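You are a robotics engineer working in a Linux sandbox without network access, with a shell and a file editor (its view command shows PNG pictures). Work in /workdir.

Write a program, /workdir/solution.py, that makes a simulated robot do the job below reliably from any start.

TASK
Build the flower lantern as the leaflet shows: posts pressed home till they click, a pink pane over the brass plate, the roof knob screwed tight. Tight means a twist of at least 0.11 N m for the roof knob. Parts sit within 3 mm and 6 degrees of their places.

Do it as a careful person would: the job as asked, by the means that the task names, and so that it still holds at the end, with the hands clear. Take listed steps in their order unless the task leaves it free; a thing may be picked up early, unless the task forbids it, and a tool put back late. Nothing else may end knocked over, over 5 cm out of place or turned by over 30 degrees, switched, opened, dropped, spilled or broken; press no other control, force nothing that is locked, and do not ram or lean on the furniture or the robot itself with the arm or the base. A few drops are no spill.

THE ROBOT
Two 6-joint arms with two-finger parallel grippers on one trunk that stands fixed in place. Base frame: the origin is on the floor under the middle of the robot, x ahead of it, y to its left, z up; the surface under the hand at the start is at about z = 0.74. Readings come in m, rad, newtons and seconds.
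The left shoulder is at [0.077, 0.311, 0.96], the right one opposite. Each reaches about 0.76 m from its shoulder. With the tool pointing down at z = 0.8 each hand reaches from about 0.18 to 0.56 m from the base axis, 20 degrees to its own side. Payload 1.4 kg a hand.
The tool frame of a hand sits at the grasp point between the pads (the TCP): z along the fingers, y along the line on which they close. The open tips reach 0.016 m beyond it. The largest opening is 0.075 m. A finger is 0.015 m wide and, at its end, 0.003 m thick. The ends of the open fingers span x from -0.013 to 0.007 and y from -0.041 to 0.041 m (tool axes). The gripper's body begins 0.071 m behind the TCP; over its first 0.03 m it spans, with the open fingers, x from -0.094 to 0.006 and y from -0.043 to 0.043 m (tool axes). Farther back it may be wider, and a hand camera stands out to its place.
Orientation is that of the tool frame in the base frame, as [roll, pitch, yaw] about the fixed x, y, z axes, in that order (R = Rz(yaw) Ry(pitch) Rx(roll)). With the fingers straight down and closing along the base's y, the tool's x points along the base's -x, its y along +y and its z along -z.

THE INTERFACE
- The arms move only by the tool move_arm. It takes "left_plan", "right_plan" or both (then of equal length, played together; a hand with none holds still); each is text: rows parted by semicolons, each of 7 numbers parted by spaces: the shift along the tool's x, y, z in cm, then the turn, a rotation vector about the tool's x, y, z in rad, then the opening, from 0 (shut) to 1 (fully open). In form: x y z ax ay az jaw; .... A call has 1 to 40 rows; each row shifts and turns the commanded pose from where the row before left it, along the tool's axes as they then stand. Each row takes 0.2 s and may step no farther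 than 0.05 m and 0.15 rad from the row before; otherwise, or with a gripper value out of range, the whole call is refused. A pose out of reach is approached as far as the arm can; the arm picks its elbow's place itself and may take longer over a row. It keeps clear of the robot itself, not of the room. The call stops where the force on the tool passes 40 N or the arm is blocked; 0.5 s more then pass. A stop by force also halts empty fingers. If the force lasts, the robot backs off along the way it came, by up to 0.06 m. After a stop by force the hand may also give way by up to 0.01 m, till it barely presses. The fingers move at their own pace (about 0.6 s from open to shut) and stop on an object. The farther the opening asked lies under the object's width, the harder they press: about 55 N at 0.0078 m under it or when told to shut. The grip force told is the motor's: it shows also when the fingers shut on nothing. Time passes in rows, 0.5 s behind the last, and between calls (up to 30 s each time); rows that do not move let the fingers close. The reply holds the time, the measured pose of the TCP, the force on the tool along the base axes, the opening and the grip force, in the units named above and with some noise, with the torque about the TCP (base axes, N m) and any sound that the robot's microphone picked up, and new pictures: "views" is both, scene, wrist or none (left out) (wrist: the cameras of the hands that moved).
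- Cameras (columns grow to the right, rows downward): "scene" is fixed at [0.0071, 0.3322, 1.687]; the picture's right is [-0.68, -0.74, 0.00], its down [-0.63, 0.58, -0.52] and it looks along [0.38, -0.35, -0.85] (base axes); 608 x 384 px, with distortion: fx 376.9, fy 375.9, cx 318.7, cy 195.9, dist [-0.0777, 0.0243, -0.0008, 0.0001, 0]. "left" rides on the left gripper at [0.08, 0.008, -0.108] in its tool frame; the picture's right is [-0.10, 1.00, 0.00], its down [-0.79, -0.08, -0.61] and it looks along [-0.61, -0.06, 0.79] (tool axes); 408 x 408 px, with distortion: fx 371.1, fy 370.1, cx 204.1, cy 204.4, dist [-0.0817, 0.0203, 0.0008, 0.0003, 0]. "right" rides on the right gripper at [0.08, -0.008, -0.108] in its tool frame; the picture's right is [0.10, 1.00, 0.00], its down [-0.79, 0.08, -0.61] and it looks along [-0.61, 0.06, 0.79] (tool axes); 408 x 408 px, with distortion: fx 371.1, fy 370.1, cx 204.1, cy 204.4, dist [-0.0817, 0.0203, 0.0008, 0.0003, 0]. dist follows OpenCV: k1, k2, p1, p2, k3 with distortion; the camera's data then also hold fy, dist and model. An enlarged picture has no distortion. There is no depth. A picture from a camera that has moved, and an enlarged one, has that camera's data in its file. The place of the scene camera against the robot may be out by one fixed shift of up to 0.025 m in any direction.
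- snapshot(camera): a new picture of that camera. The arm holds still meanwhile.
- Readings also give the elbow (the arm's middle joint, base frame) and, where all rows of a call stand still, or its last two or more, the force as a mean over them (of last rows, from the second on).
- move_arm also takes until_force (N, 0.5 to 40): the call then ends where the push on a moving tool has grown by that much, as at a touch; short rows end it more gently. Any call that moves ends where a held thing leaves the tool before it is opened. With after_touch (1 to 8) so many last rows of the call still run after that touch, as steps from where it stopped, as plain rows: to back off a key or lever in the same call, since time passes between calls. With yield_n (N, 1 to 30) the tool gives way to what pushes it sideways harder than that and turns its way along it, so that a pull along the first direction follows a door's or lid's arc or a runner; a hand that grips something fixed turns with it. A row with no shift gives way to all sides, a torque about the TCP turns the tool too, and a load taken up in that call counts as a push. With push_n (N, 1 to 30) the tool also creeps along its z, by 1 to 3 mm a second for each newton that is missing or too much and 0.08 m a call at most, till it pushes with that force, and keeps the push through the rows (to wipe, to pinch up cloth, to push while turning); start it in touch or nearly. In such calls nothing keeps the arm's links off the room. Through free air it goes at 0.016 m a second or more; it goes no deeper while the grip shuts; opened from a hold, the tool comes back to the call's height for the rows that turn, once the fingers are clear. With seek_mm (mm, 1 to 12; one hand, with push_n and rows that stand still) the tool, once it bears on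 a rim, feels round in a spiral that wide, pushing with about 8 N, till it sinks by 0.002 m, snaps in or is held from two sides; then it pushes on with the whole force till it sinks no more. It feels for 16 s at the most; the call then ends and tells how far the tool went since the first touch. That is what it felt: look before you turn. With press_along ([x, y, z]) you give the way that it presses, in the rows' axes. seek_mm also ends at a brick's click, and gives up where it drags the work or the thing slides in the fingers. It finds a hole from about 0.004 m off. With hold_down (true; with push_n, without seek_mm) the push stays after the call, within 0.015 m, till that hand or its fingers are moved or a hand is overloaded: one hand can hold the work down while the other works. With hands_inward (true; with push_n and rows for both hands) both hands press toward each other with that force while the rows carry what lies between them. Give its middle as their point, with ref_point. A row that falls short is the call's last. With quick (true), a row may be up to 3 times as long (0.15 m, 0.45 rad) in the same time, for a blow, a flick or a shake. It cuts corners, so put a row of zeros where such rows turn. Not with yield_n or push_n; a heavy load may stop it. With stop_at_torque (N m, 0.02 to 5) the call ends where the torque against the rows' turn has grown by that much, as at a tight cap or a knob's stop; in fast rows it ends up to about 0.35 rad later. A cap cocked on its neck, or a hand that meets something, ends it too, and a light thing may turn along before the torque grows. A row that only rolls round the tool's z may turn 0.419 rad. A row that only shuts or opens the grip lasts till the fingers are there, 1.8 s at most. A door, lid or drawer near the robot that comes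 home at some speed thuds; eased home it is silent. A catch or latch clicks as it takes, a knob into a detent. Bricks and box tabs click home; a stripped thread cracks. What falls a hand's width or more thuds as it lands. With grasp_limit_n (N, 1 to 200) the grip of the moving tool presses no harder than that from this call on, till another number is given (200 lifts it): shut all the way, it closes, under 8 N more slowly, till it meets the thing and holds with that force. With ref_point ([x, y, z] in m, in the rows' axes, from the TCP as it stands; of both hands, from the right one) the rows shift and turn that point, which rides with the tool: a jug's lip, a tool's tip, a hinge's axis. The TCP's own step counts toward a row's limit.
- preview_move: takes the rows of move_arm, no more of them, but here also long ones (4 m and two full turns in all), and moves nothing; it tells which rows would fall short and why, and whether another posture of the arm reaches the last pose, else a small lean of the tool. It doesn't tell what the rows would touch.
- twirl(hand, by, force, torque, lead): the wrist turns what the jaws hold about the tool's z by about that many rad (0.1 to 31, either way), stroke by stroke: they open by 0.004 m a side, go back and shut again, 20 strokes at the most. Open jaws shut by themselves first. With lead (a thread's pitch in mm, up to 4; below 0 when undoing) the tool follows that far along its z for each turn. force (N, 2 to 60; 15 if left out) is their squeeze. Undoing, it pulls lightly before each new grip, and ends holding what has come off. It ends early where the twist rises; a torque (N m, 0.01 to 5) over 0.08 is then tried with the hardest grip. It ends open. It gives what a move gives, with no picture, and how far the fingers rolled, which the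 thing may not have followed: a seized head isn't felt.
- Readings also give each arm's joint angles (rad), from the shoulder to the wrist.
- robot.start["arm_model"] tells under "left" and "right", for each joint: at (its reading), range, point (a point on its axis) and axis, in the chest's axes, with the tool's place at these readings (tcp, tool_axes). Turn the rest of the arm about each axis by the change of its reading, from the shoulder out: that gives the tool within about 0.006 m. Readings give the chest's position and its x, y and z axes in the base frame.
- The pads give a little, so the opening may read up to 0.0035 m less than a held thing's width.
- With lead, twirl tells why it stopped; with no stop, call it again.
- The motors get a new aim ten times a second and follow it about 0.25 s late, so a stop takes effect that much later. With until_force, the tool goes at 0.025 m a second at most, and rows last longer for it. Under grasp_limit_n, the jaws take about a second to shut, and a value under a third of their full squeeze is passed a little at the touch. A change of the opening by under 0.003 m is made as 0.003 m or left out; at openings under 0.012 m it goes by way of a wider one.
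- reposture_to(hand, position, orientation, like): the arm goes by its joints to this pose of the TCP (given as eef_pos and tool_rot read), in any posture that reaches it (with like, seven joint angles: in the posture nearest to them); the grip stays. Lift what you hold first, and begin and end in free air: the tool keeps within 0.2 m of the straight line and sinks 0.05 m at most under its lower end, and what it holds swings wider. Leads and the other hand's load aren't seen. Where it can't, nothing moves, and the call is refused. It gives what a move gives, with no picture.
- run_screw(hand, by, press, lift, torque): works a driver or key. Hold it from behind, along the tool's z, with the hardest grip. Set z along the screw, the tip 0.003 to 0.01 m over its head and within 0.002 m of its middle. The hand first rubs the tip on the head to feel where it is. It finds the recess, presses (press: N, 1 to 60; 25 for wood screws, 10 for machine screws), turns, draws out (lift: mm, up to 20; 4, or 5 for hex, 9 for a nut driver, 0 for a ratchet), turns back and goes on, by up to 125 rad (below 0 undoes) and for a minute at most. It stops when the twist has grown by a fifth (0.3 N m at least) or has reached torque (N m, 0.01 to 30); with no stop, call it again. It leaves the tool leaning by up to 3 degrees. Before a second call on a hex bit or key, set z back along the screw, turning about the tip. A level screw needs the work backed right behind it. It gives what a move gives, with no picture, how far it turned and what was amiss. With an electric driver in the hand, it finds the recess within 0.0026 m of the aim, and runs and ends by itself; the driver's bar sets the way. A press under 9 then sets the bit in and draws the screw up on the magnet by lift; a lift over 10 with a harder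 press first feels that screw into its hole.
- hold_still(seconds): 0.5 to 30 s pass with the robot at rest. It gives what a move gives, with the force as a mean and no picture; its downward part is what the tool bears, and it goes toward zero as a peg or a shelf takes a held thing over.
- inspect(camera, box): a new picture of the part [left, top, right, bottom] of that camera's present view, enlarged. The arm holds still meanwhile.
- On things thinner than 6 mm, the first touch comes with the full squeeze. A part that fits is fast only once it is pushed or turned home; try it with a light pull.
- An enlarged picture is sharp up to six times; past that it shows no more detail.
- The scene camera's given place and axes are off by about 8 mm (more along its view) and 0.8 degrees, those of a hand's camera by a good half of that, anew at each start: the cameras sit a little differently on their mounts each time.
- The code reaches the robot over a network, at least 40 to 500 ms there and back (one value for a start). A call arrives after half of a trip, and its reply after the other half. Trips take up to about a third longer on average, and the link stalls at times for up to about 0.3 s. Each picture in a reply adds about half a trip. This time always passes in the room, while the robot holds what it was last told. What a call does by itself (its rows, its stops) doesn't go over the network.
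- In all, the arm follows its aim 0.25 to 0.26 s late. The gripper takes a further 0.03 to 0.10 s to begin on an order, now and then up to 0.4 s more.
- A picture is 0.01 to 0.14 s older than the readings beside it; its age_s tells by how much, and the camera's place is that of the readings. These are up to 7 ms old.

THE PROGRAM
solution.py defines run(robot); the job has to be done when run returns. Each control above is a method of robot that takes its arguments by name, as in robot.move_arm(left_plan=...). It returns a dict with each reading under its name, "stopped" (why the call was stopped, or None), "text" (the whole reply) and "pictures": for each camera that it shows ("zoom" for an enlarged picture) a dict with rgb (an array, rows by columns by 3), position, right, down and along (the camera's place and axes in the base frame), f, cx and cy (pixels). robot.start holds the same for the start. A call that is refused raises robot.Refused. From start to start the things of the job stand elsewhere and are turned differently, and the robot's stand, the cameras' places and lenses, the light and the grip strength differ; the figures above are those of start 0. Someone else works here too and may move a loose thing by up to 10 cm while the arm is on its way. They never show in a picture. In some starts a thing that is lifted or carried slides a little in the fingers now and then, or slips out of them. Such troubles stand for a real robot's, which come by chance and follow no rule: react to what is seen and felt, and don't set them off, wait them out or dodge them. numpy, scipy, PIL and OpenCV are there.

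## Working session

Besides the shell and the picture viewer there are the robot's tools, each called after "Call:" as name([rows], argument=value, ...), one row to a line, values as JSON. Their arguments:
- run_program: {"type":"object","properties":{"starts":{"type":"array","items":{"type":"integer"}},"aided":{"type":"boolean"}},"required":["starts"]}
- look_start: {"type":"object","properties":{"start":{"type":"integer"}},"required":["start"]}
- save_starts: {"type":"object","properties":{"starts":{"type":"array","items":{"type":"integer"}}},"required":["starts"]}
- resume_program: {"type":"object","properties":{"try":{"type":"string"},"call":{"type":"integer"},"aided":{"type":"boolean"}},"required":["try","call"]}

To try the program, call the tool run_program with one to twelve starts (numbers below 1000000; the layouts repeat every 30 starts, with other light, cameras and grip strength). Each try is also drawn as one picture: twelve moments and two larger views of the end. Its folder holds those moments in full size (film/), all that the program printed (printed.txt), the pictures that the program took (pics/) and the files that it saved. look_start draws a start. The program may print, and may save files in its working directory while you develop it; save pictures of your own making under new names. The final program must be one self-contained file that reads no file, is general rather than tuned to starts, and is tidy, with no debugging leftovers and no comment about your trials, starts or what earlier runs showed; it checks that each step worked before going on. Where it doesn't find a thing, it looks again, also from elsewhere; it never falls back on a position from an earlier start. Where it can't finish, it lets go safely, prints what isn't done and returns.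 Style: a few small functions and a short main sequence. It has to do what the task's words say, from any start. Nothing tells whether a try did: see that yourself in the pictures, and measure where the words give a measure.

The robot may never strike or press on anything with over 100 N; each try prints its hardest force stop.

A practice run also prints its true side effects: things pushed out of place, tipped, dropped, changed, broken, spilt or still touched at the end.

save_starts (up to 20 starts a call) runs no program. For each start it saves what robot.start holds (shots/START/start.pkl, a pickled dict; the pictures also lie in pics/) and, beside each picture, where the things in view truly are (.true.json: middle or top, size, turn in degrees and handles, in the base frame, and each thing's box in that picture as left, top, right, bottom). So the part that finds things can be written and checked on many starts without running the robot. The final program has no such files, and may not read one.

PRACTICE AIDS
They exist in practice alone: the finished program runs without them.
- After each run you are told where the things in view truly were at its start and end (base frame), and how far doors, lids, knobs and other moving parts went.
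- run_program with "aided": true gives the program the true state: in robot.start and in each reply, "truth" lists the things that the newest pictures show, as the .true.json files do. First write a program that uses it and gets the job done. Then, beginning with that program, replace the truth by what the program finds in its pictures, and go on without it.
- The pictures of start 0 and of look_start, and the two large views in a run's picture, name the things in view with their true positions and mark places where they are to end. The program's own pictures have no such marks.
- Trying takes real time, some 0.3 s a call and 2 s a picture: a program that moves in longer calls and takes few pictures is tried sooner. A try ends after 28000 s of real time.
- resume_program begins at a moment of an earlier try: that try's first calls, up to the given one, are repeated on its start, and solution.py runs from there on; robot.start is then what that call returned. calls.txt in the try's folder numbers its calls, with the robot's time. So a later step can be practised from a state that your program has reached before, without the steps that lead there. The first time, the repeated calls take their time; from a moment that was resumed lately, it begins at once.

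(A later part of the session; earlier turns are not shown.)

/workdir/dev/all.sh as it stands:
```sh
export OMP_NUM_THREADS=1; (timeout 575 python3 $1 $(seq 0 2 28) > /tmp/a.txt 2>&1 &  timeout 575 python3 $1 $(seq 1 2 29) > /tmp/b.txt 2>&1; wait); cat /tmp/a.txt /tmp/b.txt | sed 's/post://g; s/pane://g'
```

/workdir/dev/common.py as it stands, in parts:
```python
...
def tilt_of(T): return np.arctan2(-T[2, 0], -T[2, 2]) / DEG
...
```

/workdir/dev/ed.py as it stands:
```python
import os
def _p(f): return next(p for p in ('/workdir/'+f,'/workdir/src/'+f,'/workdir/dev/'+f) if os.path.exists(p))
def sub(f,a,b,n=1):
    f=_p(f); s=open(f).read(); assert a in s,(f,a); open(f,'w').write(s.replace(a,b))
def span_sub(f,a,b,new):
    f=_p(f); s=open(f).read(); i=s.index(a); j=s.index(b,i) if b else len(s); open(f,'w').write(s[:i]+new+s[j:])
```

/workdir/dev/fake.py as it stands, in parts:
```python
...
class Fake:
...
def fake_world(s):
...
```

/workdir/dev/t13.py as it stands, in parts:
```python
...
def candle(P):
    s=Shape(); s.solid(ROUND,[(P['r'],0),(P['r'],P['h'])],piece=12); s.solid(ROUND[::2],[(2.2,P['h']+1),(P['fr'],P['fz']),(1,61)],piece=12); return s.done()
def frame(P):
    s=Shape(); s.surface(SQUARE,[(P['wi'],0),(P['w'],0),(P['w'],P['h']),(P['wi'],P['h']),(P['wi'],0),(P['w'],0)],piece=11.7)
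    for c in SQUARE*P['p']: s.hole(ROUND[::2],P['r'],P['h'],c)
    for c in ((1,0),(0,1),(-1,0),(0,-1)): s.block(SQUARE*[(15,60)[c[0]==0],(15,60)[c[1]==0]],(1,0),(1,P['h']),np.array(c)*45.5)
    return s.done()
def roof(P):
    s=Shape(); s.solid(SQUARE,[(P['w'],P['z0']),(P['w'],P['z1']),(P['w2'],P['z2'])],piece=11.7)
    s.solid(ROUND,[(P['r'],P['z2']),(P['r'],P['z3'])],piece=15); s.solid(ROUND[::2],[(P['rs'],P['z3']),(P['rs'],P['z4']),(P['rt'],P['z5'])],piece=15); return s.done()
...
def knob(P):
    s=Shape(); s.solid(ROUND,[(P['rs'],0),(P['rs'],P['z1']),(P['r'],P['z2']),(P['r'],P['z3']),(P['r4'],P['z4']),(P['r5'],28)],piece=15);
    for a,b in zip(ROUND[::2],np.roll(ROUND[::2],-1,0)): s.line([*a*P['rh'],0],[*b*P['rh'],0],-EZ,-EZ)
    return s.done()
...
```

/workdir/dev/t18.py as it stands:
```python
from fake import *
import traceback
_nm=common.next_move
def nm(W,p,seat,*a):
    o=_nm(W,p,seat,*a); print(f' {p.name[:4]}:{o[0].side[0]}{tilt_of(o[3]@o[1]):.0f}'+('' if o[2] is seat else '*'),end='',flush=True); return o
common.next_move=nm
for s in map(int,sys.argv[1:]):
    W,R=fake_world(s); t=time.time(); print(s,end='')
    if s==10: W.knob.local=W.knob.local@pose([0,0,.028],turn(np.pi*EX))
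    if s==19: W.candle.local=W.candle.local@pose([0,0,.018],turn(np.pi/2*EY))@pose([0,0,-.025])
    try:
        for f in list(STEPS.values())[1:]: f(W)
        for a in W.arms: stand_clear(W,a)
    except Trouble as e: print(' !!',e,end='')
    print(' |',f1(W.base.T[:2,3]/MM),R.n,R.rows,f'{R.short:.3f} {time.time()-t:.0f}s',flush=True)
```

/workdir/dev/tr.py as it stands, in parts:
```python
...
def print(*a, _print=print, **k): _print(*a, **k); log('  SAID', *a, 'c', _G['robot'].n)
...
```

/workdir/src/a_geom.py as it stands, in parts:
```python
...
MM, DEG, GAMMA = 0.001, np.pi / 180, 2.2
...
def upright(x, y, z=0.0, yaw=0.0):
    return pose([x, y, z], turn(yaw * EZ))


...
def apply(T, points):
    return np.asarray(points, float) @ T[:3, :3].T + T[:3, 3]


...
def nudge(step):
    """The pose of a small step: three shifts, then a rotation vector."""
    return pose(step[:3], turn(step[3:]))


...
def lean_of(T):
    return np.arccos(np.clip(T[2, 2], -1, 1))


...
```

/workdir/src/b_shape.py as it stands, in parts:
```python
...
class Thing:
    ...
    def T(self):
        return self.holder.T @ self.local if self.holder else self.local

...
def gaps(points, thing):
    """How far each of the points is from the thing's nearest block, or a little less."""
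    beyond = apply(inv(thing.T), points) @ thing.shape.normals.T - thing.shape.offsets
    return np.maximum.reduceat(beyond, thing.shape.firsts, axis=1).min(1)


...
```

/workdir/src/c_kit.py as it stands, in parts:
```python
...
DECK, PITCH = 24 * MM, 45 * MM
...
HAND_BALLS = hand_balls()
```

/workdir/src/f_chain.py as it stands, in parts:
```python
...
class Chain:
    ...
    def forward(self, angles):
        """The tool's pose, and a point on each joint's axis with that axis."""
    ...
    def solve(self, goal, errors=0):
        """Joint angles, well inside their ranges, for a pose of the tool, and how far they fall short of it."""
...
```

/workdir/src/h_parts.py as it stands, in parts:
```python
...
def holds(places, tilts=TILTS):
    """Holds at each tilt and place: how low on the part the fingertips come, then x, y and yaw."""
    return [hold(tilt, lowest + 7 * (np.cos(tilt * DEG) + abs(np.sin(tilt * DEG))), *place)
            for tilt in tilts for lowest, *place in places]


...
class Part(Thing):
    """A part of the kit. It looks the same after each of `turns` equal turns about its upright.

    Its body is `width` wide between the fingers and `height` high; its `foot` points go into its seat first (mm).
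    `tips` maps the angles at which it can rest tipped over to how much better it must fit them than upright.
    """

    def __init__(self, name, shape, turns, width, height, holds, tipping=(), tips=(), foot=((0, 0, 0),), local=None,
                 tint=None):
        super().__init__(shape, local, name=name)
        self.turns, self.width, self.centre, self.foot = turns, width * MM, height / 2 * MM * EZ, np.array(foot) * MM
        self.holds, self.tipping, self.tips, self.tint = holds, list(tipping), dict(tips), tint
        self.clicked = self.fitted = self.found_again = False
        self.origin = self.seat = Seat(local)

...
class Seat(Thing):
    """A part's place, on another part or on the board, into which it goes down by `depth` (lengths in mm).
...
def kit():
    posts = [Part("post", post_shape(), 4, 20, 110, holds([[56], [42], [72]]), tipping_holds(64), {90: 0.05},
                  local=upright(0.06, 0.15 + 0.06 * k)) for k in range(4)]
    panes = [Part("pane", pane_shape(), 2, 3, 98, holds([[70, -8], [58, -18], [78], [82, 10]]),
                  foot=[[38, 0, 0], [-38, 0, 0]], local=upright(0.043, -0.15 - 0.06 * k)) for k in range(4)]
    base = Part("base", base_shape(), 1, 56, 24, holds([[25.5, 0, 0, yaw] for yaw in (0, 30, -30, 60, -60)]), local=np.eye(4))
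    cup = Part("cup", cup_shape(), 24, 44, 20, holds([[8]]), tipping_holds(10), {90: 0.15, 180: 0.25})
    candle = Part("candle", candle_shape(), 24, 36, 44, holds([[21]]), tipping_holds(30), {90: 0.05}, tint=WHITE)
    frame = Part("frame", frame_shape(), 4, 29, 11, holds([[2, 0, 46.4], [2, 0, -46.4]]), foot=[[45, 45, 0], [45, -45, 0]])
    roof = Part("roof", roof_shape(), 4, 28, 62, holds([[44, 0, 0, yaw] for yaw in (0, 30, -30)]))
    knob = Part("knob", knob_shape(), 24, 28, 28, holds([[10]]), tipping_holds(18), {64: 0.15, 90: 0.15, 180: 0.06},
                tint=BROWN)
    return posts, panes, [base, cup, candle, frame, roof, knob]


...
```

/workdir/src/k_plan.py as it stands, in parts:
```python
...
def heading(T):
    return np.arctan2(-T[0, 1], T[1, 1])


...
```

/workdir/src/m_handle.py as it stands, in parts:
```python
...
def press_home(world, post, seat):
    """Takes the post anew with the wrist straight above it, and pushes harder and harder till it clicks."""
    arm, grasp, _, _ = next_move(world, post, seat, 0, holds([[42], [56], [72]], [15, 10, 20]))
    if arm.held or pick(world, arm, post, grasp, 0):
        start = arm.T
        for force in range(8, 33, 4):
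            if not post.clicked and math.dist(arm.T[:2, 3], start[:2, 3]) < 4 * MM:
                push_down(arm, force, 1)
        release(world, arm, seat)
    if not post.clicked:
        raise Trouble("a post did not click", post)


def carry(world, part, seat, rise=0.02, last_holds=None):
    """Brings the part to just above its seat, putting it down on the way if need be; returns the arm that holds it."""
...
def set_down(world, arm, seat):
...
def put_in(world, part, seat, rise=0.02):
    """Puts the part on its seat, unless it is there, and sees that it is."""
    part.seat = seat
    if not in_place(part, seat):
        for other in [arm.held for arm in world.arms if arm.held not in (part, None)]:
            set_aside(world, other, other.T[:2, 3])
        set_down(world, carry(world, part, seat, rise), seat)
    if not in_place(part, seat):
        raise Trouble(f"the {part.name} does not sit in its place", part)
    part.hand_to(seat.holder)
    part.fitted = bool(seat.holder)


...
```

View /workdir/v/a1.png

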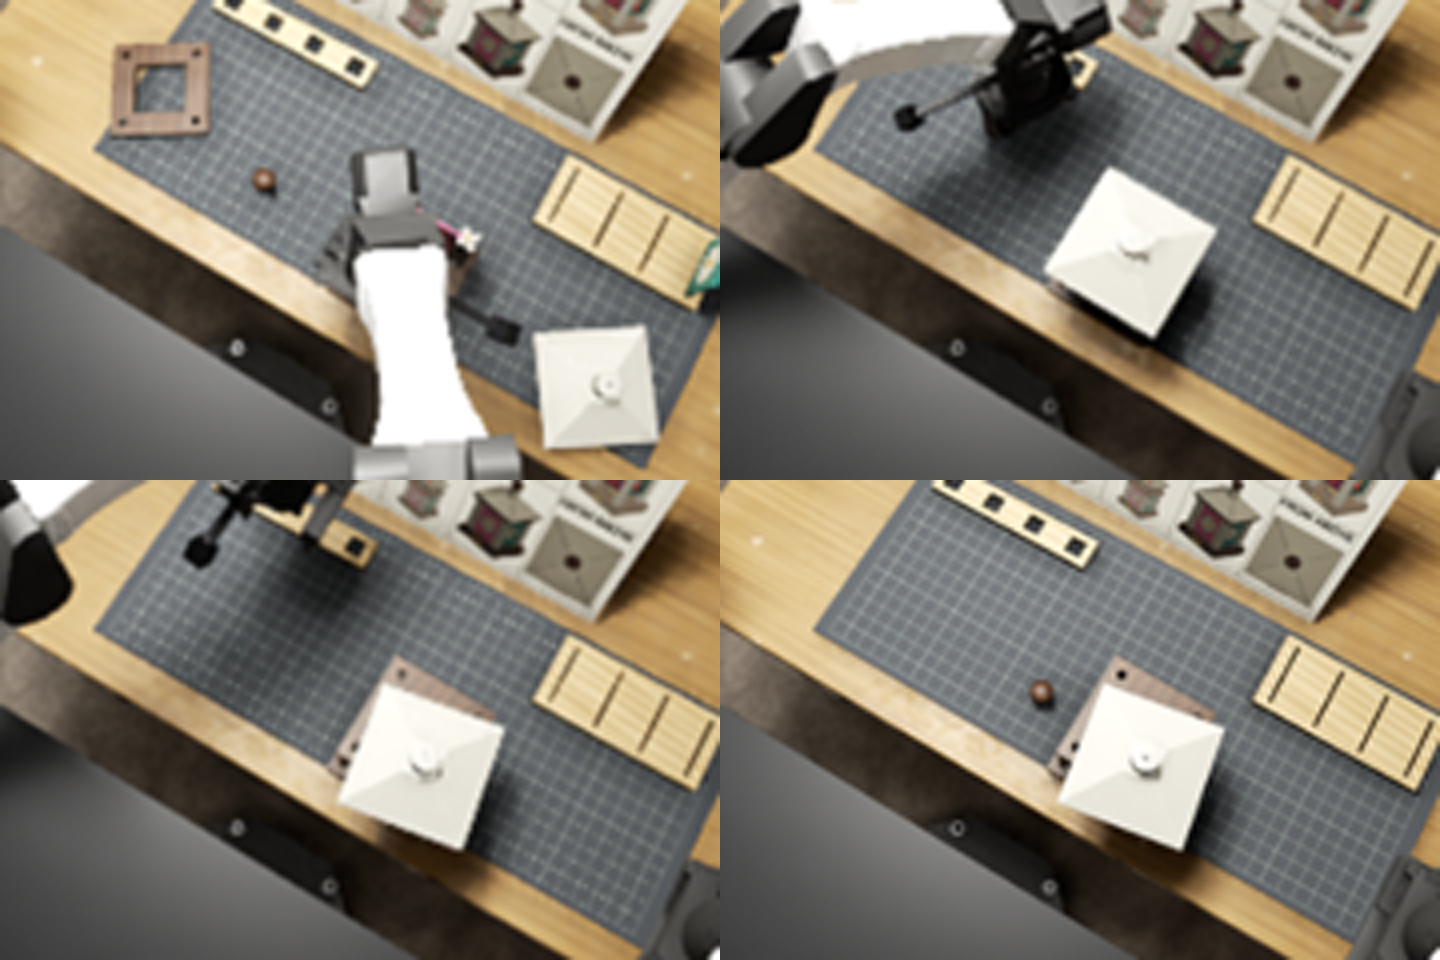

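```bash
cd /workdir/dev; ls ../runs/*/rec.pkl | sed 's/.*runs.//; s/.rec.pkl//' | tr '\n' ' '; cat > t75.py <<'E'
from fake import *
import fake
_nm=common.next_move
def nm(W,p,seat,*a):
    o=_nm(W,p,seat,*a); print(f'{p.name[:4]}:{o[0].side[0]}{tilt_of(o[3]@o[1]):.0f}'+('' if o[2] is seat else '*'),'from',f1(p.T[:2,3]/MM),'to',f1(o[3][:2,3]/MM),'head',f1(heading(p.T@o[1])/DEG),f1(heading(o[3]@o[1])/DEG)); return o
common.next_move=nm
W,R=fake_world(29)
off=np.array([.493,-.1])
W.base.local=upright(.359-off[0],-.129-off[1]); W.knob.local=upright(float(sys.argv[1])-off[0],float(sys.argv[2])-off[1])
for p,(x,y) in zip(W.posts,[(1,-1),(1,1),(-1,-1),(-1,1)]): p.holder,p.local=W.base,upright(x*PITCH,y*PITCH,.014)
for p,(x,y) in zip(W.panes,[(1,0),(0,1),(-1,0),(0,-1)]): p.holder,p.local=W.base,upright(x*PITCH,y*PITCH,DECK,x*np.pi/2)
W.cup.holder,W.cup.local=W.base,upright(0,0,DECK); W.candle.holder,W.candle.local=W.cup,upright(0,0,.004)
W.frame.holder,W.frame.local=W.base,upright(0,0,.124); W.roof.holder,W.roof.local=W.frame,upright(0,0,.004)
_mv=Fake.move_arm
def mv(self,**kw):
    s='left' if 'left_plan' in kw else 'right'; T=self.T[s]; arm=W.arms[s=='right']; B=arm.calibration.robot_on_board; out=[]
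    for r in kw[s+'_plan'].split(';'):
        r=np.array([float(x) for x in r.split()]); T=T@nudge(r[:6]*[.01,.01,.01,1,1,1])
        q,e=self.C[s].solve(T); _,J,_=self.C[s].forward(q); J=apply(B,J)
        seg=lambda a,b: gaps(np.linspace(a,b,20),W.roof).min()
        hb=gaps(apply(B@T,HAND_BALLS[:,:3]),W.roof)-HAND_BALLS[:,3]
        out.append([seg(J[1],J[2]),seg(J[2],J[3]),seg(J[3],J[4]),hb.min(),hb.argmin()/1000,*(B@T)[:3,3]])
    out=np.array(out)/MM
    if len(out)>2: print('  ',s[0],len(out),'upper,fore,wrist,hand',f1(out[:,:4].min(0)),'ball',HAND_BALLS[int(round(out[out[:,3].argmin(),4]))][:3]/MM,'end',f1(out[-1,5:]))
    return _mv(self,**kw)
Fake.move_arm=mv
seat = Seat(upright(0, 0, 61.6 * MM), W.roof, 8.4, bite=1.2, swing=95 * DEG)
carry(W,W.knob,seat,last_holds=holds([[12]],[0]))
E
python3 t75.py .385 .075; python3 t75.py .368 .07
```

```text
012_start0 012_start10 014_start21 015_start24 016_start23 017_start23 018_start23 019_start23 020_start23 021_start23 022_start23 023_start23 024_start23 025_start23 026_start23 027_start23 028_start23 029_start23 030_start23 031_start23 032_start23 033_start30 033_start31 033_start32 033_start33 033_start35 033_start40 033_start43 033_start48 033_start49 033_start52 034_start70 034_start79 036_start109 036_start63 036_start72 036_start73 036_start87 036_start88 038_start73 039_start73 040_start88 041_start100 041_start87 043_start88 045_start68 046_start90 047_start90 048_start83 knob:r-0 from -108.0,175.0 to -134.0,-29.0 head 135.0 120.0
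   r 33 upper,fore,wrist,hand 142.5,131.4,154.0,12.8 ball [ 7.  3. 16.] end -108.0,175.0,58.0
   r 4 upper,fore,wrist,hand 140.1,121.4,155.9,17.0 ball [ -4.  42. -75.] end -108.0,175.0,30.0
   r 3 upper,fore,wrist,hand 141.9,124.7,163.2,20.9 ball [ -4.  42. -75.] end -108.0,175.0,48.6
   r 14 upper,fore,wrist,hand 150.0,138.6,151.6,20.6 ball [-8.  3. 16.] end -134.0,-29.0,234.6
knob:r-0 from -125.0,170.0 to -134.0,-29.0 head 105.0 120.0
   r 24 upper,fore,wrist,hand 139.2,127.8,163.1,23.2 ball [  87.    0. -117.] end -125.0,170.0,58.0
   r 4 upper,fore,wrist,hand 138.4,121.6,159.3,7.0 ball [  87.    0. -117.] end -125.0,170.0,30.0
   r 3 upper,fore,wrist,hand 138.7,121.7,166.6,14.3 ball [  87.    0. -117.] end -125.0,170.0,48.6
   r 14 upper,fore,wrist,hand 143.8,137.7,165.1,20.6 ball [-8. -3. 16.] end -134.0,-29.0,234.6
```

```bash
cd /workdir/dev; python3 - <<'E'
from ed import *
sub('m_handle.py','for force in range(8, 33, 4):','for force in (8, 12, 16, 20, 25, 30):')
sub('h_parts.py','''    `tips` maps the angles at which it can rest tipped over to how much better it must fit them than upright.
''','''    `tips` maps the angles at which it can rest tipped over to how much better it must fit them than upright.
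    It is fitted with the hand tilted by less than `steepest` degrees, since a tilted wrist gives way under a push.
''')
sub('h_parts.py','''                 tint=None):
''','''                 tint=None, steepest=90):
''')
sub('h_parts.py','''        self.clicked = self.fitted = self.found_again = False
''','''        self.fitting = [grasp for grasp in holds if np.pi - lean_of(grasp) < steepest * DEG]
        self.clicked = self.fitted = self.found_again = False
''')
sub('h_parts.py','local=upright(0.06, 0.15 + 0.06 * k)) for k','local=upright(0.06, 0.15 + 0.06 * k), steepest=25) for k')
sub('m_handle.py','set_down(world, carry(world, part, seat, rise), seat)','set_down(world, carry(world, part, seat, rise, part.fitting), seat)')
E
sed -i "s/+('' if o\[2\] is seat else '\*')/+('' if o[2] is seat else '*%.0f,%.0f'%tuple(o[3][:2,3]*100))/" t18.py; sh all.sh t18.py
```

```text
0 cup:l30 cand:r10 base:r10 l30*-15,15 r10 l20 l20*-15,15 r10 l10 r10 r10 r10 r10 knob:r30 fram:l20 roof:r10 knob:r-0 | -125.0,-34.3 322 2291 0.000 41s
2 cup:l10 cand:l10 roof:l40 knob:r10 base:l20 l10*-7,-5 r20 l20 l10*-7,-5 r20 l20 r20 r10 r10 r10 fram:l20 roof:l30 knob:r-0 | -125.0,-234.3 333 2367 0.000 26s
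4 cup:l20 cand:l20 roof:r20 knob:r10 base:r20 l30*3,0 r-20 l20 l10*-1,5 l-20 l10 r10 r10 r10 r10 fram:l20 roof:r20 knob:r-0 | -125.0,-134.3 332 2417 0.000 56s
6 cup:l10 cand:l10 knob:l10 base:l10 l20 l10 l10 l10 r10 r10 r10 r10 fram:l10 roof:r10 knob:r-0 | -125.0,-113.9 295 2106 0.000 17s
8 cup:r10 cand:l40 base:r10 l20*-11,10 r10 l20 l20*-11,10 r10 l10 r10 r10 r10 r10 fram:l20 roof:r10 knob:r-0 | -125.0,-84.3 312 2256 0.000 22s
10 cup:r10 cand:l30 base:r10 knob:r40*5,8 knob:r50*-3,19 knob:r10*-10,-30 knob:r50 l20 l10 l10 l10 r10 r10 r10 r10 fram:l10 roof:r10 knob:r-0 | -125.0,36.1 325 2358 0.000 94s
12 cup:r10 cand:r10 knob:r10 base:r10 l30*-15,15 r10 l20 l20*-15,15 r10 l10 r10 r10 r10 r10 fram:l20 roof:r10 knob:r-0 | -125.0,-34.3 321 2259 0.000 19s
14 cup:l10 cand:l20 knob:r-0 base:r10 l20 l10 l10 l10 r10 r10 r10 r10 fram:l10 roof:r10 knob:r-0 | -125.0,-63.9 297 2160 0.000 22s
16 cup:r10 cand:l30 knob:r-0 base:r10 l20*-7,10 r20 l20 l20*-7,10 r20 l10 r10 r10 r10 r10 fram:l20 roof:r10 knob:r-0 | -125.0,-84.3 323 2307 0.000 22s
18 cup:r40 cand:r10 base:r10 r30*-16,25 r10 l30*-16,25 r10 l30*-16,25 r10 l20 r10 r10 r10 r20 fram:r-0 roof:r10 knob:r-0 | -125.0,65.7 319 2295 0.000 21s
20 cup:l10 cand:l10 roof:r40 base:l20 l20*-15,0 r10 l20 l10*-15,0 r10 l10 r20 r10 r10 r10 fram:l20 roof:l30 knob:r-0 | -125.0,-184.3 322 2325 0.000 23s
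22 cup:r10 cand:l30 knob:r30 base:r10 l30*-7,15 r20 l20 l20*-7,15 r20 l10 r10 r10 r10 r10 fram:l20 roof:r10 knob:r-0 | -125.0,-34.3 323 2291 0.000 23s
24 cup:r10 cand:r10 knob:r10 base:r10 l30*-15,15 r10 l20 l20*-15,15 r10 l10 r10 r10 r10 r10 fram:l20 roof:r10 knob:r-0 | -125.0,-34.3 321 2246 0.000 19s
26 cup:r20 cand:l20 roof:r10 base:r20 l20*-11,9 r20 l20 l10*-11,9 r20 l10 r10 r10 r10 r10 fram:l20 roof:r10 knob:r-0 | -125.0,-134.3 323 2287 0.000 23s
28 cup:l-10 cand:l10 knob:l10 base:l10 l20 l10 l10 l10 r10 r10 r10 r10 fram:l10 roof:r10 knob:r-0 | -125.0,-163.9 295 2098 0.000 17s
1 cup:r50 cand:r10 knob:l10 base:r10 r40*5,3 r20 l20 l20*-3,26 l-20 l10 r10 r10 r10 r10 fram:r10 roof:r10 knob:l-0*-15,15 knob:r-0 | -125.0,-34.3 329 2322 0.000 57s
3 cup:r10 cand:r20 knob:r10 base:r10 l20*-7,10 r20 l20 l20*-7,10 r20 l10 r10 r10 r10 r10 fram:l20 roof:r10 knob:r-0 | -125.0,-84.3 321 2253 0.000 23s
5 cup:r20 cand:r10 base:r10 l20*-15,10 r10 l20 l20*-15,10 r10 l10 r10 r10 r10 r10 knob:r30 fram:l20 roof:r10 knob:r-0 | -125.0,-84.3 321 2286 0.000 41s
7 cup:r10 cand:r10 base:r10 l20 l10 l10 l10 r10 r10 r10 r10 fram:l10 roof:r10 knob:r-0 | -125.0,-13.9 285 2059 0.000 15s
9 cup:r10 cand:l20 knob:r-0 base:r10 l20 l10 l10 l10 r10 r10 r10 r10 fram:l10 roof:r10 knob:r-0 | -125.0,-13.9 298 2159 0.000 18s
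11 cup:l10 cand:l10 knob:l10 base:l10 l20 l10 l10 l10 r10 r10 r10 r10 fram:l10 roof:r10 knob:r-0 | -125.0,-113.9 295 2080 0.000 16s
13 cup:r10 cand:r10 knob:r10 base:r10 l30*-15,15 r10 l20 l20*-15,15 r10 l10 r10 r10 r10 r10 fram:l20 roof:r10 knob:r-0 | -125.0,-34.3 321 2270 0.000 19s
15 cup:l20 cand:l20 roof:r20 knob:r10 base:r20 l30*3,0 r-20 l20 l10*-1,5 l-20 l10 r10 r10 r10 r10 fram:l20 roof:r20 knob:r-0 | -125.0,-134.3 332 2407 0.000 56s
17 cup:l-10 cand:r10 knob:l10 base:r10 l20 l10 l10 l10 r10 r10 r10 r10 fram:l10 roof:r10 knob:r-0 | -125.0,-13.9 299 2195 0.000 18s
19 cup:r-0 cand:l-50*-15,15 cand:r10 knob:l10 base:r10 l30*-7,15 r20 l20 l20*-7,15 r20 l10 r10 r10 r10 r10 fram:l20 roof:r10 knob:r-0 | -125.0,-34.3 336 2399 0.014 24s
21 cup:r10 cand:r10 knob:r10 base:r10 l30*-5,14 r20 l20 l20*-5,14 r20 l10 r10 r10 r10 r10 fram:l20 roof:r10 knob:r-0 | -125.0,-34.3 321 2223 0.000 21s
23 cup:r20 cand:l30 base:r10 l30*-15,15 r10 l20 l20*-15,15 r10 l10 r10 r10 r10 r10 fram:l20 roof:r10 knob:r-0 | -125.0,-34.3 312 2262 0.000 20s
25 cup:r10 cand:r10 knob:r10 base:r10 r30*-16,25 r10 l30*-16,25 r10 l30*-16,25 r10 l20 r10 r10 r10 r20 fram:r20 roof:r10 knob:r-0 | -125.0,65.7 330 2354 0.000 23s
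27 cup:r40 cand:r20 knob:r10 base:r10 l20 l10 l10 l10 r10 r10 r10 r10 fram:l10 roof:r10 knob:r-0 | -125.0,36.1 297 2150 0.000 18s
29 cup:r-0 cand:r10 knob:l10 base:r10 l30*-7,15 r20 l20 l20*-7,15 r20 l10 r10 r10 r10 r10 fram:l20 roof:r10 knob:r-0 | -125.0,-34.3 323 2298 0.014 22s
```

```bash
cd /workdir; ls; ls runs | tail -5; wc -l src/*.py solution.py; cat dev/build.py
```

```text
dev
pics
runs
shots
solution.py
solution_052.py
src
src_036
src_044
src_048
src_049
src_050
src_051
src_052
start0
v
052_start323
052_start324
052_start326
052_start328
052_start329
    94 src/a_geom.py
   129 src/b_shape.py
   151 src/c_kit.py
   196 src/d_vision.py
    68 src/e_grid.py
   110 src/f_chain.py
   128 src/g_arm.py
   102 src/h_parts.py
   106 src/i_world.py
   201 src/k_plan.py
   218 src/l_find.py
   366 src/m_handle.py
    84 src/n_job.py
  1951 solution.py
  3904 total
#!/usr/bin/env python3
"""build.py [extra files | python lines...]: src/*.py (+extras) -> solution.py"""
import sys,glob,ast
s=''.join(open(f).read() for f in sorted(glob.glob('/workdir/src/*.py')))+''.join(open('/workdir/dev/'+a).read() if a.endswith('.py') else a+'\n' for a in sys.argv[1:])
ast.parse(s); open('/workdir/solution.py','w').write(s)
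```

```bash
cd /workdir; cat src/h_parts.py src/k_plan.py
```

```text
# ---------------------------------------------------------------- the parts

# Tints, as weights of the logarithms of red, green and blue.
BROWN, WHITE, PINK, BRASS = np.array([[1, -1.5, 0.5], [0, 0, 0.4], [1, -1, 0], [0, 1, -1]])
TILTS = (10, 0, 20, 30, -10, 40, -20, 50, -30, 60, 70)


def hold(tilt, height, x=0, y=0, yaw=0, reach=7):
    """The hand's pose on a part, with the fingertips reaching beyond a point of it (mm and degrees)."""
    return hand_pose(np.array([x, y, height]) * MM, yaw * DEG, tilt * DEG) @ pose((reach - 16) * MM * EZ)


def holds(places, tilts=TILTS):
    """Holds at each tilt and place: how low on the part the fingertips come, then x, y and yaw."""
    return [hold(tilt, lowest + 7 * (np.cos(tilt * DEG) + abs(np.sin(tilt * DEG))), *place)
            for tilt in tilts for lowest, *place in places]


def tipping_holds(height):
    """Holds with which a part can be laid down or stood up."""
    return [hold(tilt, height, reach=reach) for reach in (8, 4)
            for tilt in (-40, 50, -50, 40, -130, 140, -140, 130, -80, 100, -170)]


class Part(Thing):
    """A part of the kit. It looks the same after each of `turns` equal turns about its upright.

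    Its body is `width` wide between the fingers and `height` high; its `foot` points go into its seat first (mm).
    `tips` maps the angles at which it can rest tipped over to how much better it must fit them than upright.
    It is fitted with the hand tilted by less than `steepest` degrees, since a tilted wrist gives way under a push.
    """

    def __init__(self, name, shape, turns, width, height, holds, tipping=(), tips=(), foot=((0, 0, 0),), local=None,
                 tint=None, steepest=90):
        super().__init__(shape, local, name=name)
        self.turns, self.width, self.centre, self.foot = turns, width * MM, height / 2 * MM * EZ, np.array(foot) * MM
        self.holds, self.tipping, self.tips, self.tint = holds, list(tipping), dict(tips), tint
        self.fitting = [grasp for grasp in holds if np.pi - lean_of(grasp) < steepest * DEG]
        self.clicked = self.fitted = self.found_again = False
        self.origin = self.seat = Seat(local)

    def turned(self, T):
        return [T @ upright(0, 0, 0, 2 * np.pi * k / self.turns) for k in range(self.turns)]

    def nearest_turn(self, T, like=None):
        """Of the poses that look like T, the one that is turned most like the part, or like another pose."""
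        yaw = yaw_of(inv(T) @ (self.T if like is None else like))
        return T @ upright(0, 0, 0, yaw if self.turns > 4 else yaw - wrap(yaw, 2 * np.pi / self.turns))

    def tipped(self, degrees):
        """Its pose when it is tipped over by that much, resting on a level with its middle over the origin."""
        T = pose(R=turn(degrees * DEG * EY))
        return moved(T, -np.r_[apply(T, self.centre)[:2], apply(T, self.shape.middle)[:, 2].min()])

    def doubt(self, shift, lean, twist):
        """The covariance of its pose if it may have shifted along the board's axes, leant and turned (mm, degrees)."""
        idle = self.turns > 4 and abs(self.T[2, 2]) > 0.8
        J = block_diag(*[self.T[:3, :3].T] * 2) * spread(shift, [lean, lean, 0.01 if idle else twist])
        return J @ J.T

    def nearby(self):
        """Guesses for its pose, if it may have shifted or leant a little."""
        shifts, doubt = np.r_[[[0, 0]], 3.5 * ROUND[::6], 8 * ROUND[::4]] * MM, self.doubt([3, 3, 0.5], 1.5, 3)
        return ([(moved(self.local, [x, y, 0]), doubt, 12, 4 * np.hypot(x, y)) for x, y in shifts]
                + [(self.local @ pose(R=turn(lean * DEG * EX)), doubt, 6, 0.02) for lean in (-2.5, 2.5)])

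    def hand_to(self, holder):
        self.local, self.holder = inv(holder.T) @ self.T if holder else self.T, holder


class Seat(Thing):
    """A part's place, on another part or on the board, into which it goes down by `depth` (lengths in mm).

    The part is clear of all round it at the height `top`, and surely in the seat's mouth once it is `bite` deep.
    The hand should come to it turned by `swing` from the way that its arm points, and reach `play` beyond it.
    """

    def __init__(self, local, holder=None, depth=0, top=0, bite=2.5, swing=0, play=0):
        super().__init__(None, local, holder)
        self.depth, self.top, self.bite = depth * MM, max(top, depth) * MM, bite * MM
        self.swing, self.play = swing, play * MM


def kit():
    posts = [Part("post", post_shape(), 4, 20, 110, holds([[56], [42], [72]]), tipping_holds(64), {90: 0.05},
                  local=upright(0.06, 0.15 + 0.06 * k), steepest=25) for k in range(4)]
    panes = [Part("pane", pane_shape(), 2, 3, 98, holds([[70, -8], [58, -18], [78], [82, 10]]),
                  foot=[[38, 0, 0], [-38, 0, 0]], local=upright(0.043, -0.15 - 0.06 * k)) for k in range(4)]
    base = Part("base", base_shape(), 1, 56, 24, holds([[25.5, 0, 0, yaw] for yaw in (0, 30, -30, 60, -60)]), local=np.eye(4))
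    cup = Part("cup", cup_shape(), 24, 44, 20, holds([[8]]), tipping_holds(10), {90: 0.15, 180: 0.25})
    candle = Part("candle", candle_shape(), 24, 36, 44, holds([[21]]), tipping_holds(30), {90: 0.05}, tint=WHITE)
    frame = Part("frame", frame_shape(), 4, 29, 11, holds([[2, 0, 46.4], [2, 0, -46.4]]), foot=[[45, 45, 0], [45, -45, 0]])
    roof = Part("roof", roof_shape(), 4, 28, 62, holds([[44, 0, 0, yaw] for yaw in (0, 30, -30)]))
    knob = Part("knob", knob_shape(), 24, 28, 28, holds([[10]]), tipping_holds(18), {64: 0.15, 90: 0.15, 180: 0.06},
                tint=BROWN)
    return posts, panes, [base, cup, candle, frame, roof, knob]


def on_mat(points):
    return (np.abs(np.asarray(points)[..., :2] - MAT_MIDDLE) < MAT_HALF).all(-1)


# ---------------------------------------------------------------- planning

GAP = 16 * MM


def between(a, b, share):
    return pose(a[:3, 3] + share * (b[:3, 3] - a[:3, 3]), a[:3, :3] @ turn(share * turn_vector(inv(a) @ b)))


def span(a, b):
    """How far the hand's parts move, roughly, between two poses."""
    return math.dist(a[:3, 3], b[:3, 3]) + 0.12 * math.acos(max(-1, min(1, (np.vdot(a[:3, :3], b[:3, :3]) - 1) / 2)))


def heading(T):
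    return np.arctan2(-T[0, 1], T[1, 1])


def bearing(arm, T):
    toward = T[:2, 3] - arm.shoulder[:2]
    return np.arctan2(toward[1], toward[0])


def swing_of(arm, T):
    """How far the hand is turned from the way that its arm points."""
    return wrap(heading(T) - bearing(arm, T), 2 * np.pi)


def room(world, T, opening, but=(), load=None):
    """The room round the hand at pose T, and round the points of its load (given in the hand's frame)."""
    points, radii = HAND_BALLS[:, :3] + np.outer(HAND_BALLS[:, 4], EY * opening / 2), HAND_BALLS[:, 3]
    if load is not None:
        points, radii = np.r_[points, load], np.r_[radii, np.zeros(len(load))]
    return clearance(apply(T, points), radii, [world.room, *world.things(*but)])


def within_reach(world, arm, T, slack=0.3 * MM):
    """Whether the arm gets its hand to that pose with its forearm clear of things."""
    if np.linalg.norm(T[:3, 3] - arm.shoulder) > 0.8 or any(span(T, bar) < 0.03 - 6 * slack for bar in arm.barred):
        return False
    angles, short = arm.posture(T)
    reading, joints, _ = arm.joints.forward(angles)
    forearm = apply(arm.calibration.robot_on_board, np.linspace(joints[2], joints[3], 8))
    return (short < slack and reading[0, 3] > 0.205
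            and clearance(apply(reading, HAND_BALLS[:, :3]), HAND_BALLS[:, 3], [world.stand]) > -slack
            and clearance(forearm, np.full(8, 0.05), world.things(arm.held)) > 0)


def approach(world, arm, T, opening, part, part_pose):
    """The pose from which the hand goes in to T, or to which it draws back, with nothing between its fingers; or None."""
    taken = world.with_load(part)
    ghosts = [Thing(thing.shape, part_pose @ inv(part.T) @ thing.T) for thing in taken]
    points = HAND_BALLS[:, :3] + np.outer(HAND_BALLS[:, 4], EY * part.width / 4)
    for way in (-T[:3, 2], unit(EZ - T[:3, 2]), EZ):
        for length in np.arange(0, 0.111, 0.01):
            back = moved(T, length * way)
            if room(world, back, opening, taken) < min(1.2 * MM + 0.08 * length, 5 * MM):
                break
            if (length >= 0.03 and clearance(apply(back, points), HAND_BALLS[:, 3], ghosts) > 9 * MM
                    and room(world, back, 0, taken) > 3 * MM):
                if within_reach(world, arm, back):
                    return back
                break
    return None


def stance(world, arm, part, seat, grasp, above=0):
    """Of the part's turns on or above the seat, the handiest in which the arm can hold it and lift it out; or None."""
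    options = [T for T in part.turned(moved(seat.T, above * EZ)) if (T @ grasp)[2, 2] < -0.3 and abs((T @ grasp)[2, 1]) < 0.35]
    shifts = [(seat.top + 8 * MM) * EZ, 0 * EZ, *(seat.play * way for way in (EX, -EX, EY, -EY) if seat.play)]
    for T in sorted(options, key=lambda T: abs(swing_of(arm, T @ grasp) - seat.swing)):
        hand = T @ grasp
        if (abs(swing_of(arm, hand)) < 2.5
                and all(room(world, hand, part.width + gap, world.with_load(part)) > 1.2 * MM for gap in (GAP, 0))
                and all(within_reach(world, arm, moved(hand, shift)) for shift in shifts)
                and approach(world, arm, hand, part.width + GAP, part, T) is not None):
            return T
    return None


def vacant(world, place, half, but=()):
    """Whether a square of the mat is free of things."""
    ticks = np.linspace(-half, half, 2 + int(half / 0.005))
    points = np.array([[place[0] + x, place[1] + y, z * MM] for x in ticks for y in ticks for z in (2, 9)])
    return clearance(points, np.zeros(len(points)), world.things(*but)) > 0


def free_places(world, part, near, apart):
    """Places on the mat with room for a hand round the part, the nearest to a point first."""
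    half, found = np.abs(part.shape.middle[:, :2]).max(), []
    grid = [np.array([x, y]) for x in np.arange(-0.165, 0.07, 0.02) for y in np.arange(-0.34, 0.35, 0.01)]
    for place in sorted(grid, key=lambda place: np.linalg.norm(place - near[:2])):
        if (on_mat(place + half * SQUARE).all() and all(math.dist(place, other) > apart for other in found)
                and vacant(world, place, max(half + 0.01, 0.047), [part])):
            found.append(place)
    return found


def rests(world, part):
    """Seats on which the part can be put down between the arms, to be taken anew or to be righted step by step."""
    places = free_places(world, part, apply(world.arms[0].calibration.robot_on_board, [0.34, 0, 0]), 0.05)
    places = sorted(places, key=lambda place: math.dist(place, world.base.T[:2, 3]) < 0.18)[:16]
    poses = [upright(*place) for place in places if part not in world.panes]
    if part.tipping and lean_of(part.T) > 45 * DEG:
        poses += [upright(*place, 0, yaw * np.pi / 4) @ part.tipped(90) for place in places[:12] for yaw in range(8)]
    if part.tipping and lean_of(part.T) > 135 * DEG:
        poses += [upright(*place) @ part.tipped(180) for place in places]
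    return [Seat(T, play=8) for T in poses]


def free_arms(world, y):
    return sorted((arm for arm in world.arms if not arm.held), key=lambda arm: abs(arm.shoulder[1] - y))


def next_move(world, part, seat, rise, last_holds):
    """The arm, its hold, the seat and the part's pose there for the first of the fewest moves to the seat."""
    start, stops = Seat(part.T, depth=rise / MM), rests(world, part)
    middle = (part.T[1, 3] + seat.T[1, 3]) / 2
    arms = [part.holder] if part.holder in world.arms else free_arms(world, middle)
    grasps = last_holds + [grasp for grasp in part.holds + part.tipping if not any(grasp is g for g in last_holds)]

    @cache
    def held_at(place, arm, index):
        return stance(world, arm, part, place, grasps[index])

    @cache
    def move(source, target):
        for index in range(len(last_holds if target is seat else grasps)):
            for arm in arms:
                known, other = (target, source) if target is seat else (source, target)
                if held_at(known, arm, index) is not None and held_at(other, arm, index) is not None:
                    shift = inv(start.T) @ held_at(source, arm, index)
                    return arm, shift @ grasps[index], target, held_at(target, arm, index) @ inv(shift)
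        return None

    if part.holder in arms:
        for above, target in product((0, 4 * MM), [seat, *stops]):
            goal = stance(world, part.holder, part, target, inv(part.local), above)
            if goal is not None:
                return part.holder, inv(part.local), target, goal
    elif move(start, seat):
        return move(start, seat)
    first_moves, queue = {}, [] if part.holder in arms else [start]
    for source in queue:
        for stop in stops:
            if stop not in first_moves and move(source, stop):
                first_moves[stop] = first_moves.get(source) or move(source, stop)
                queue.append(stop)
                if move(stop, seat):
                    return first_moves[stop]
    raise NoWay(f"no arm can bring the {part.name} to its place", part)


def choose_site(world):
    """A place for the base that both arms reach, and at which the right hand can turn the knob from straight above."""
    x, shoulder = MAT_MIDDLE[0] - MAT_HALF[0] + 0.07, world.arms[1].shoulder
    first = shoulder[1] + np.sqrt(max(0.35 ** 2 - (x - shoulder[0]) ** 2, 0.1 ** 2))
    places = [(x, y) for y in np.arange(first, min(first - MM, shoulder[1] + 0.14), -0.01)]
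    movable = [world.base, world.cup, world.candle, world.knob]
    free = [place for half in (0.11, 0.095, 0.08) for place in places if vacant(world, place, half, movable)]
    return Seat(upright(*(free + places)[0]))


def route(world, arm, goal):
    """Poses that take the hand and its load to the goal, round everything known."""
    start, opening = arm.T, max(arm.jaw, arm.opening)
    but = world.with_load(arm)
    load = np.concatenate([apply(inv(start) @ thing.T, thing.shape.middle) for thing in but]) if but else None
    ends = [(end, room(world, end, opening, but, load)) for end in (start, goal)]

    def exits(end):
        inward = unit((arm.shoulder - end[:3, 3]) * [1, 1, 0])
        sideways = [0 * EX, 0.05 * inward, 0.11 * inward, -0.08 * EX, -0.16 * EX, 0.07 * EY, -0.07 * EY]
        return [moved(end, up * EZ + shift) for up in (0, 0.03, 0.06, 0.1, 0.14, 0.18, 0.22) for shift in sideways]

    leaving, arriving, middle = exits(start), exits(goal), (start[1, 3] + goal[1, 3]) / 2
    hubs = [hand_pose([arm.shoulder[0] + ahead, middle, z], np.arctan2(middle - arm.shoulder[1], ahead), 0.2)
            for ahead, z in ((0.28, 0.2), (0.28, 0.26))]
    paths = sorted(([start, a, *hub, b, goal] for a in leaving for b in arriving for hub in ([], hubs[:1], hubs[1:])),
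                   key=lambda path: sum(map(span, path, path[1:])))

    def free(a, b, margin):
        poses = [between(a, b, share) for share in np.linspace(0, 1, int(span(a, b) / 0.015) + 2)[:0:-1]]
        needed = (min(margin, *(least - MM + 14 * margin * span(T, end) for end, least in ends)) for T in poses)
        return (all(room(world, T, opening, but, load) > need for T, need in zip(poses, needed))
                and all(span(T, start) < 0.03 or within_reach(world, arm, T, 5 * MM) for T in poses[::2]))

    for margin in (14 * MM, 8 * MM, 4 * MM):
        tested = {}
        for path in paths:
            legs = list(zip(path, path[1:]))
            for a, b in [legs[0], legs[-1], *legs[1:-1]]:
                if (id(a), id(b)) not in tested:
                    tested[id(a), id(b)] = free(a, b, margin)
                if not tested[id(a), id(b)]:
                    break
            else:
                return [b for a, b in legs if span(a, b) > 0.1 * MM]
    raise NoWay(f"the {arm.side} arm found no free way")
```

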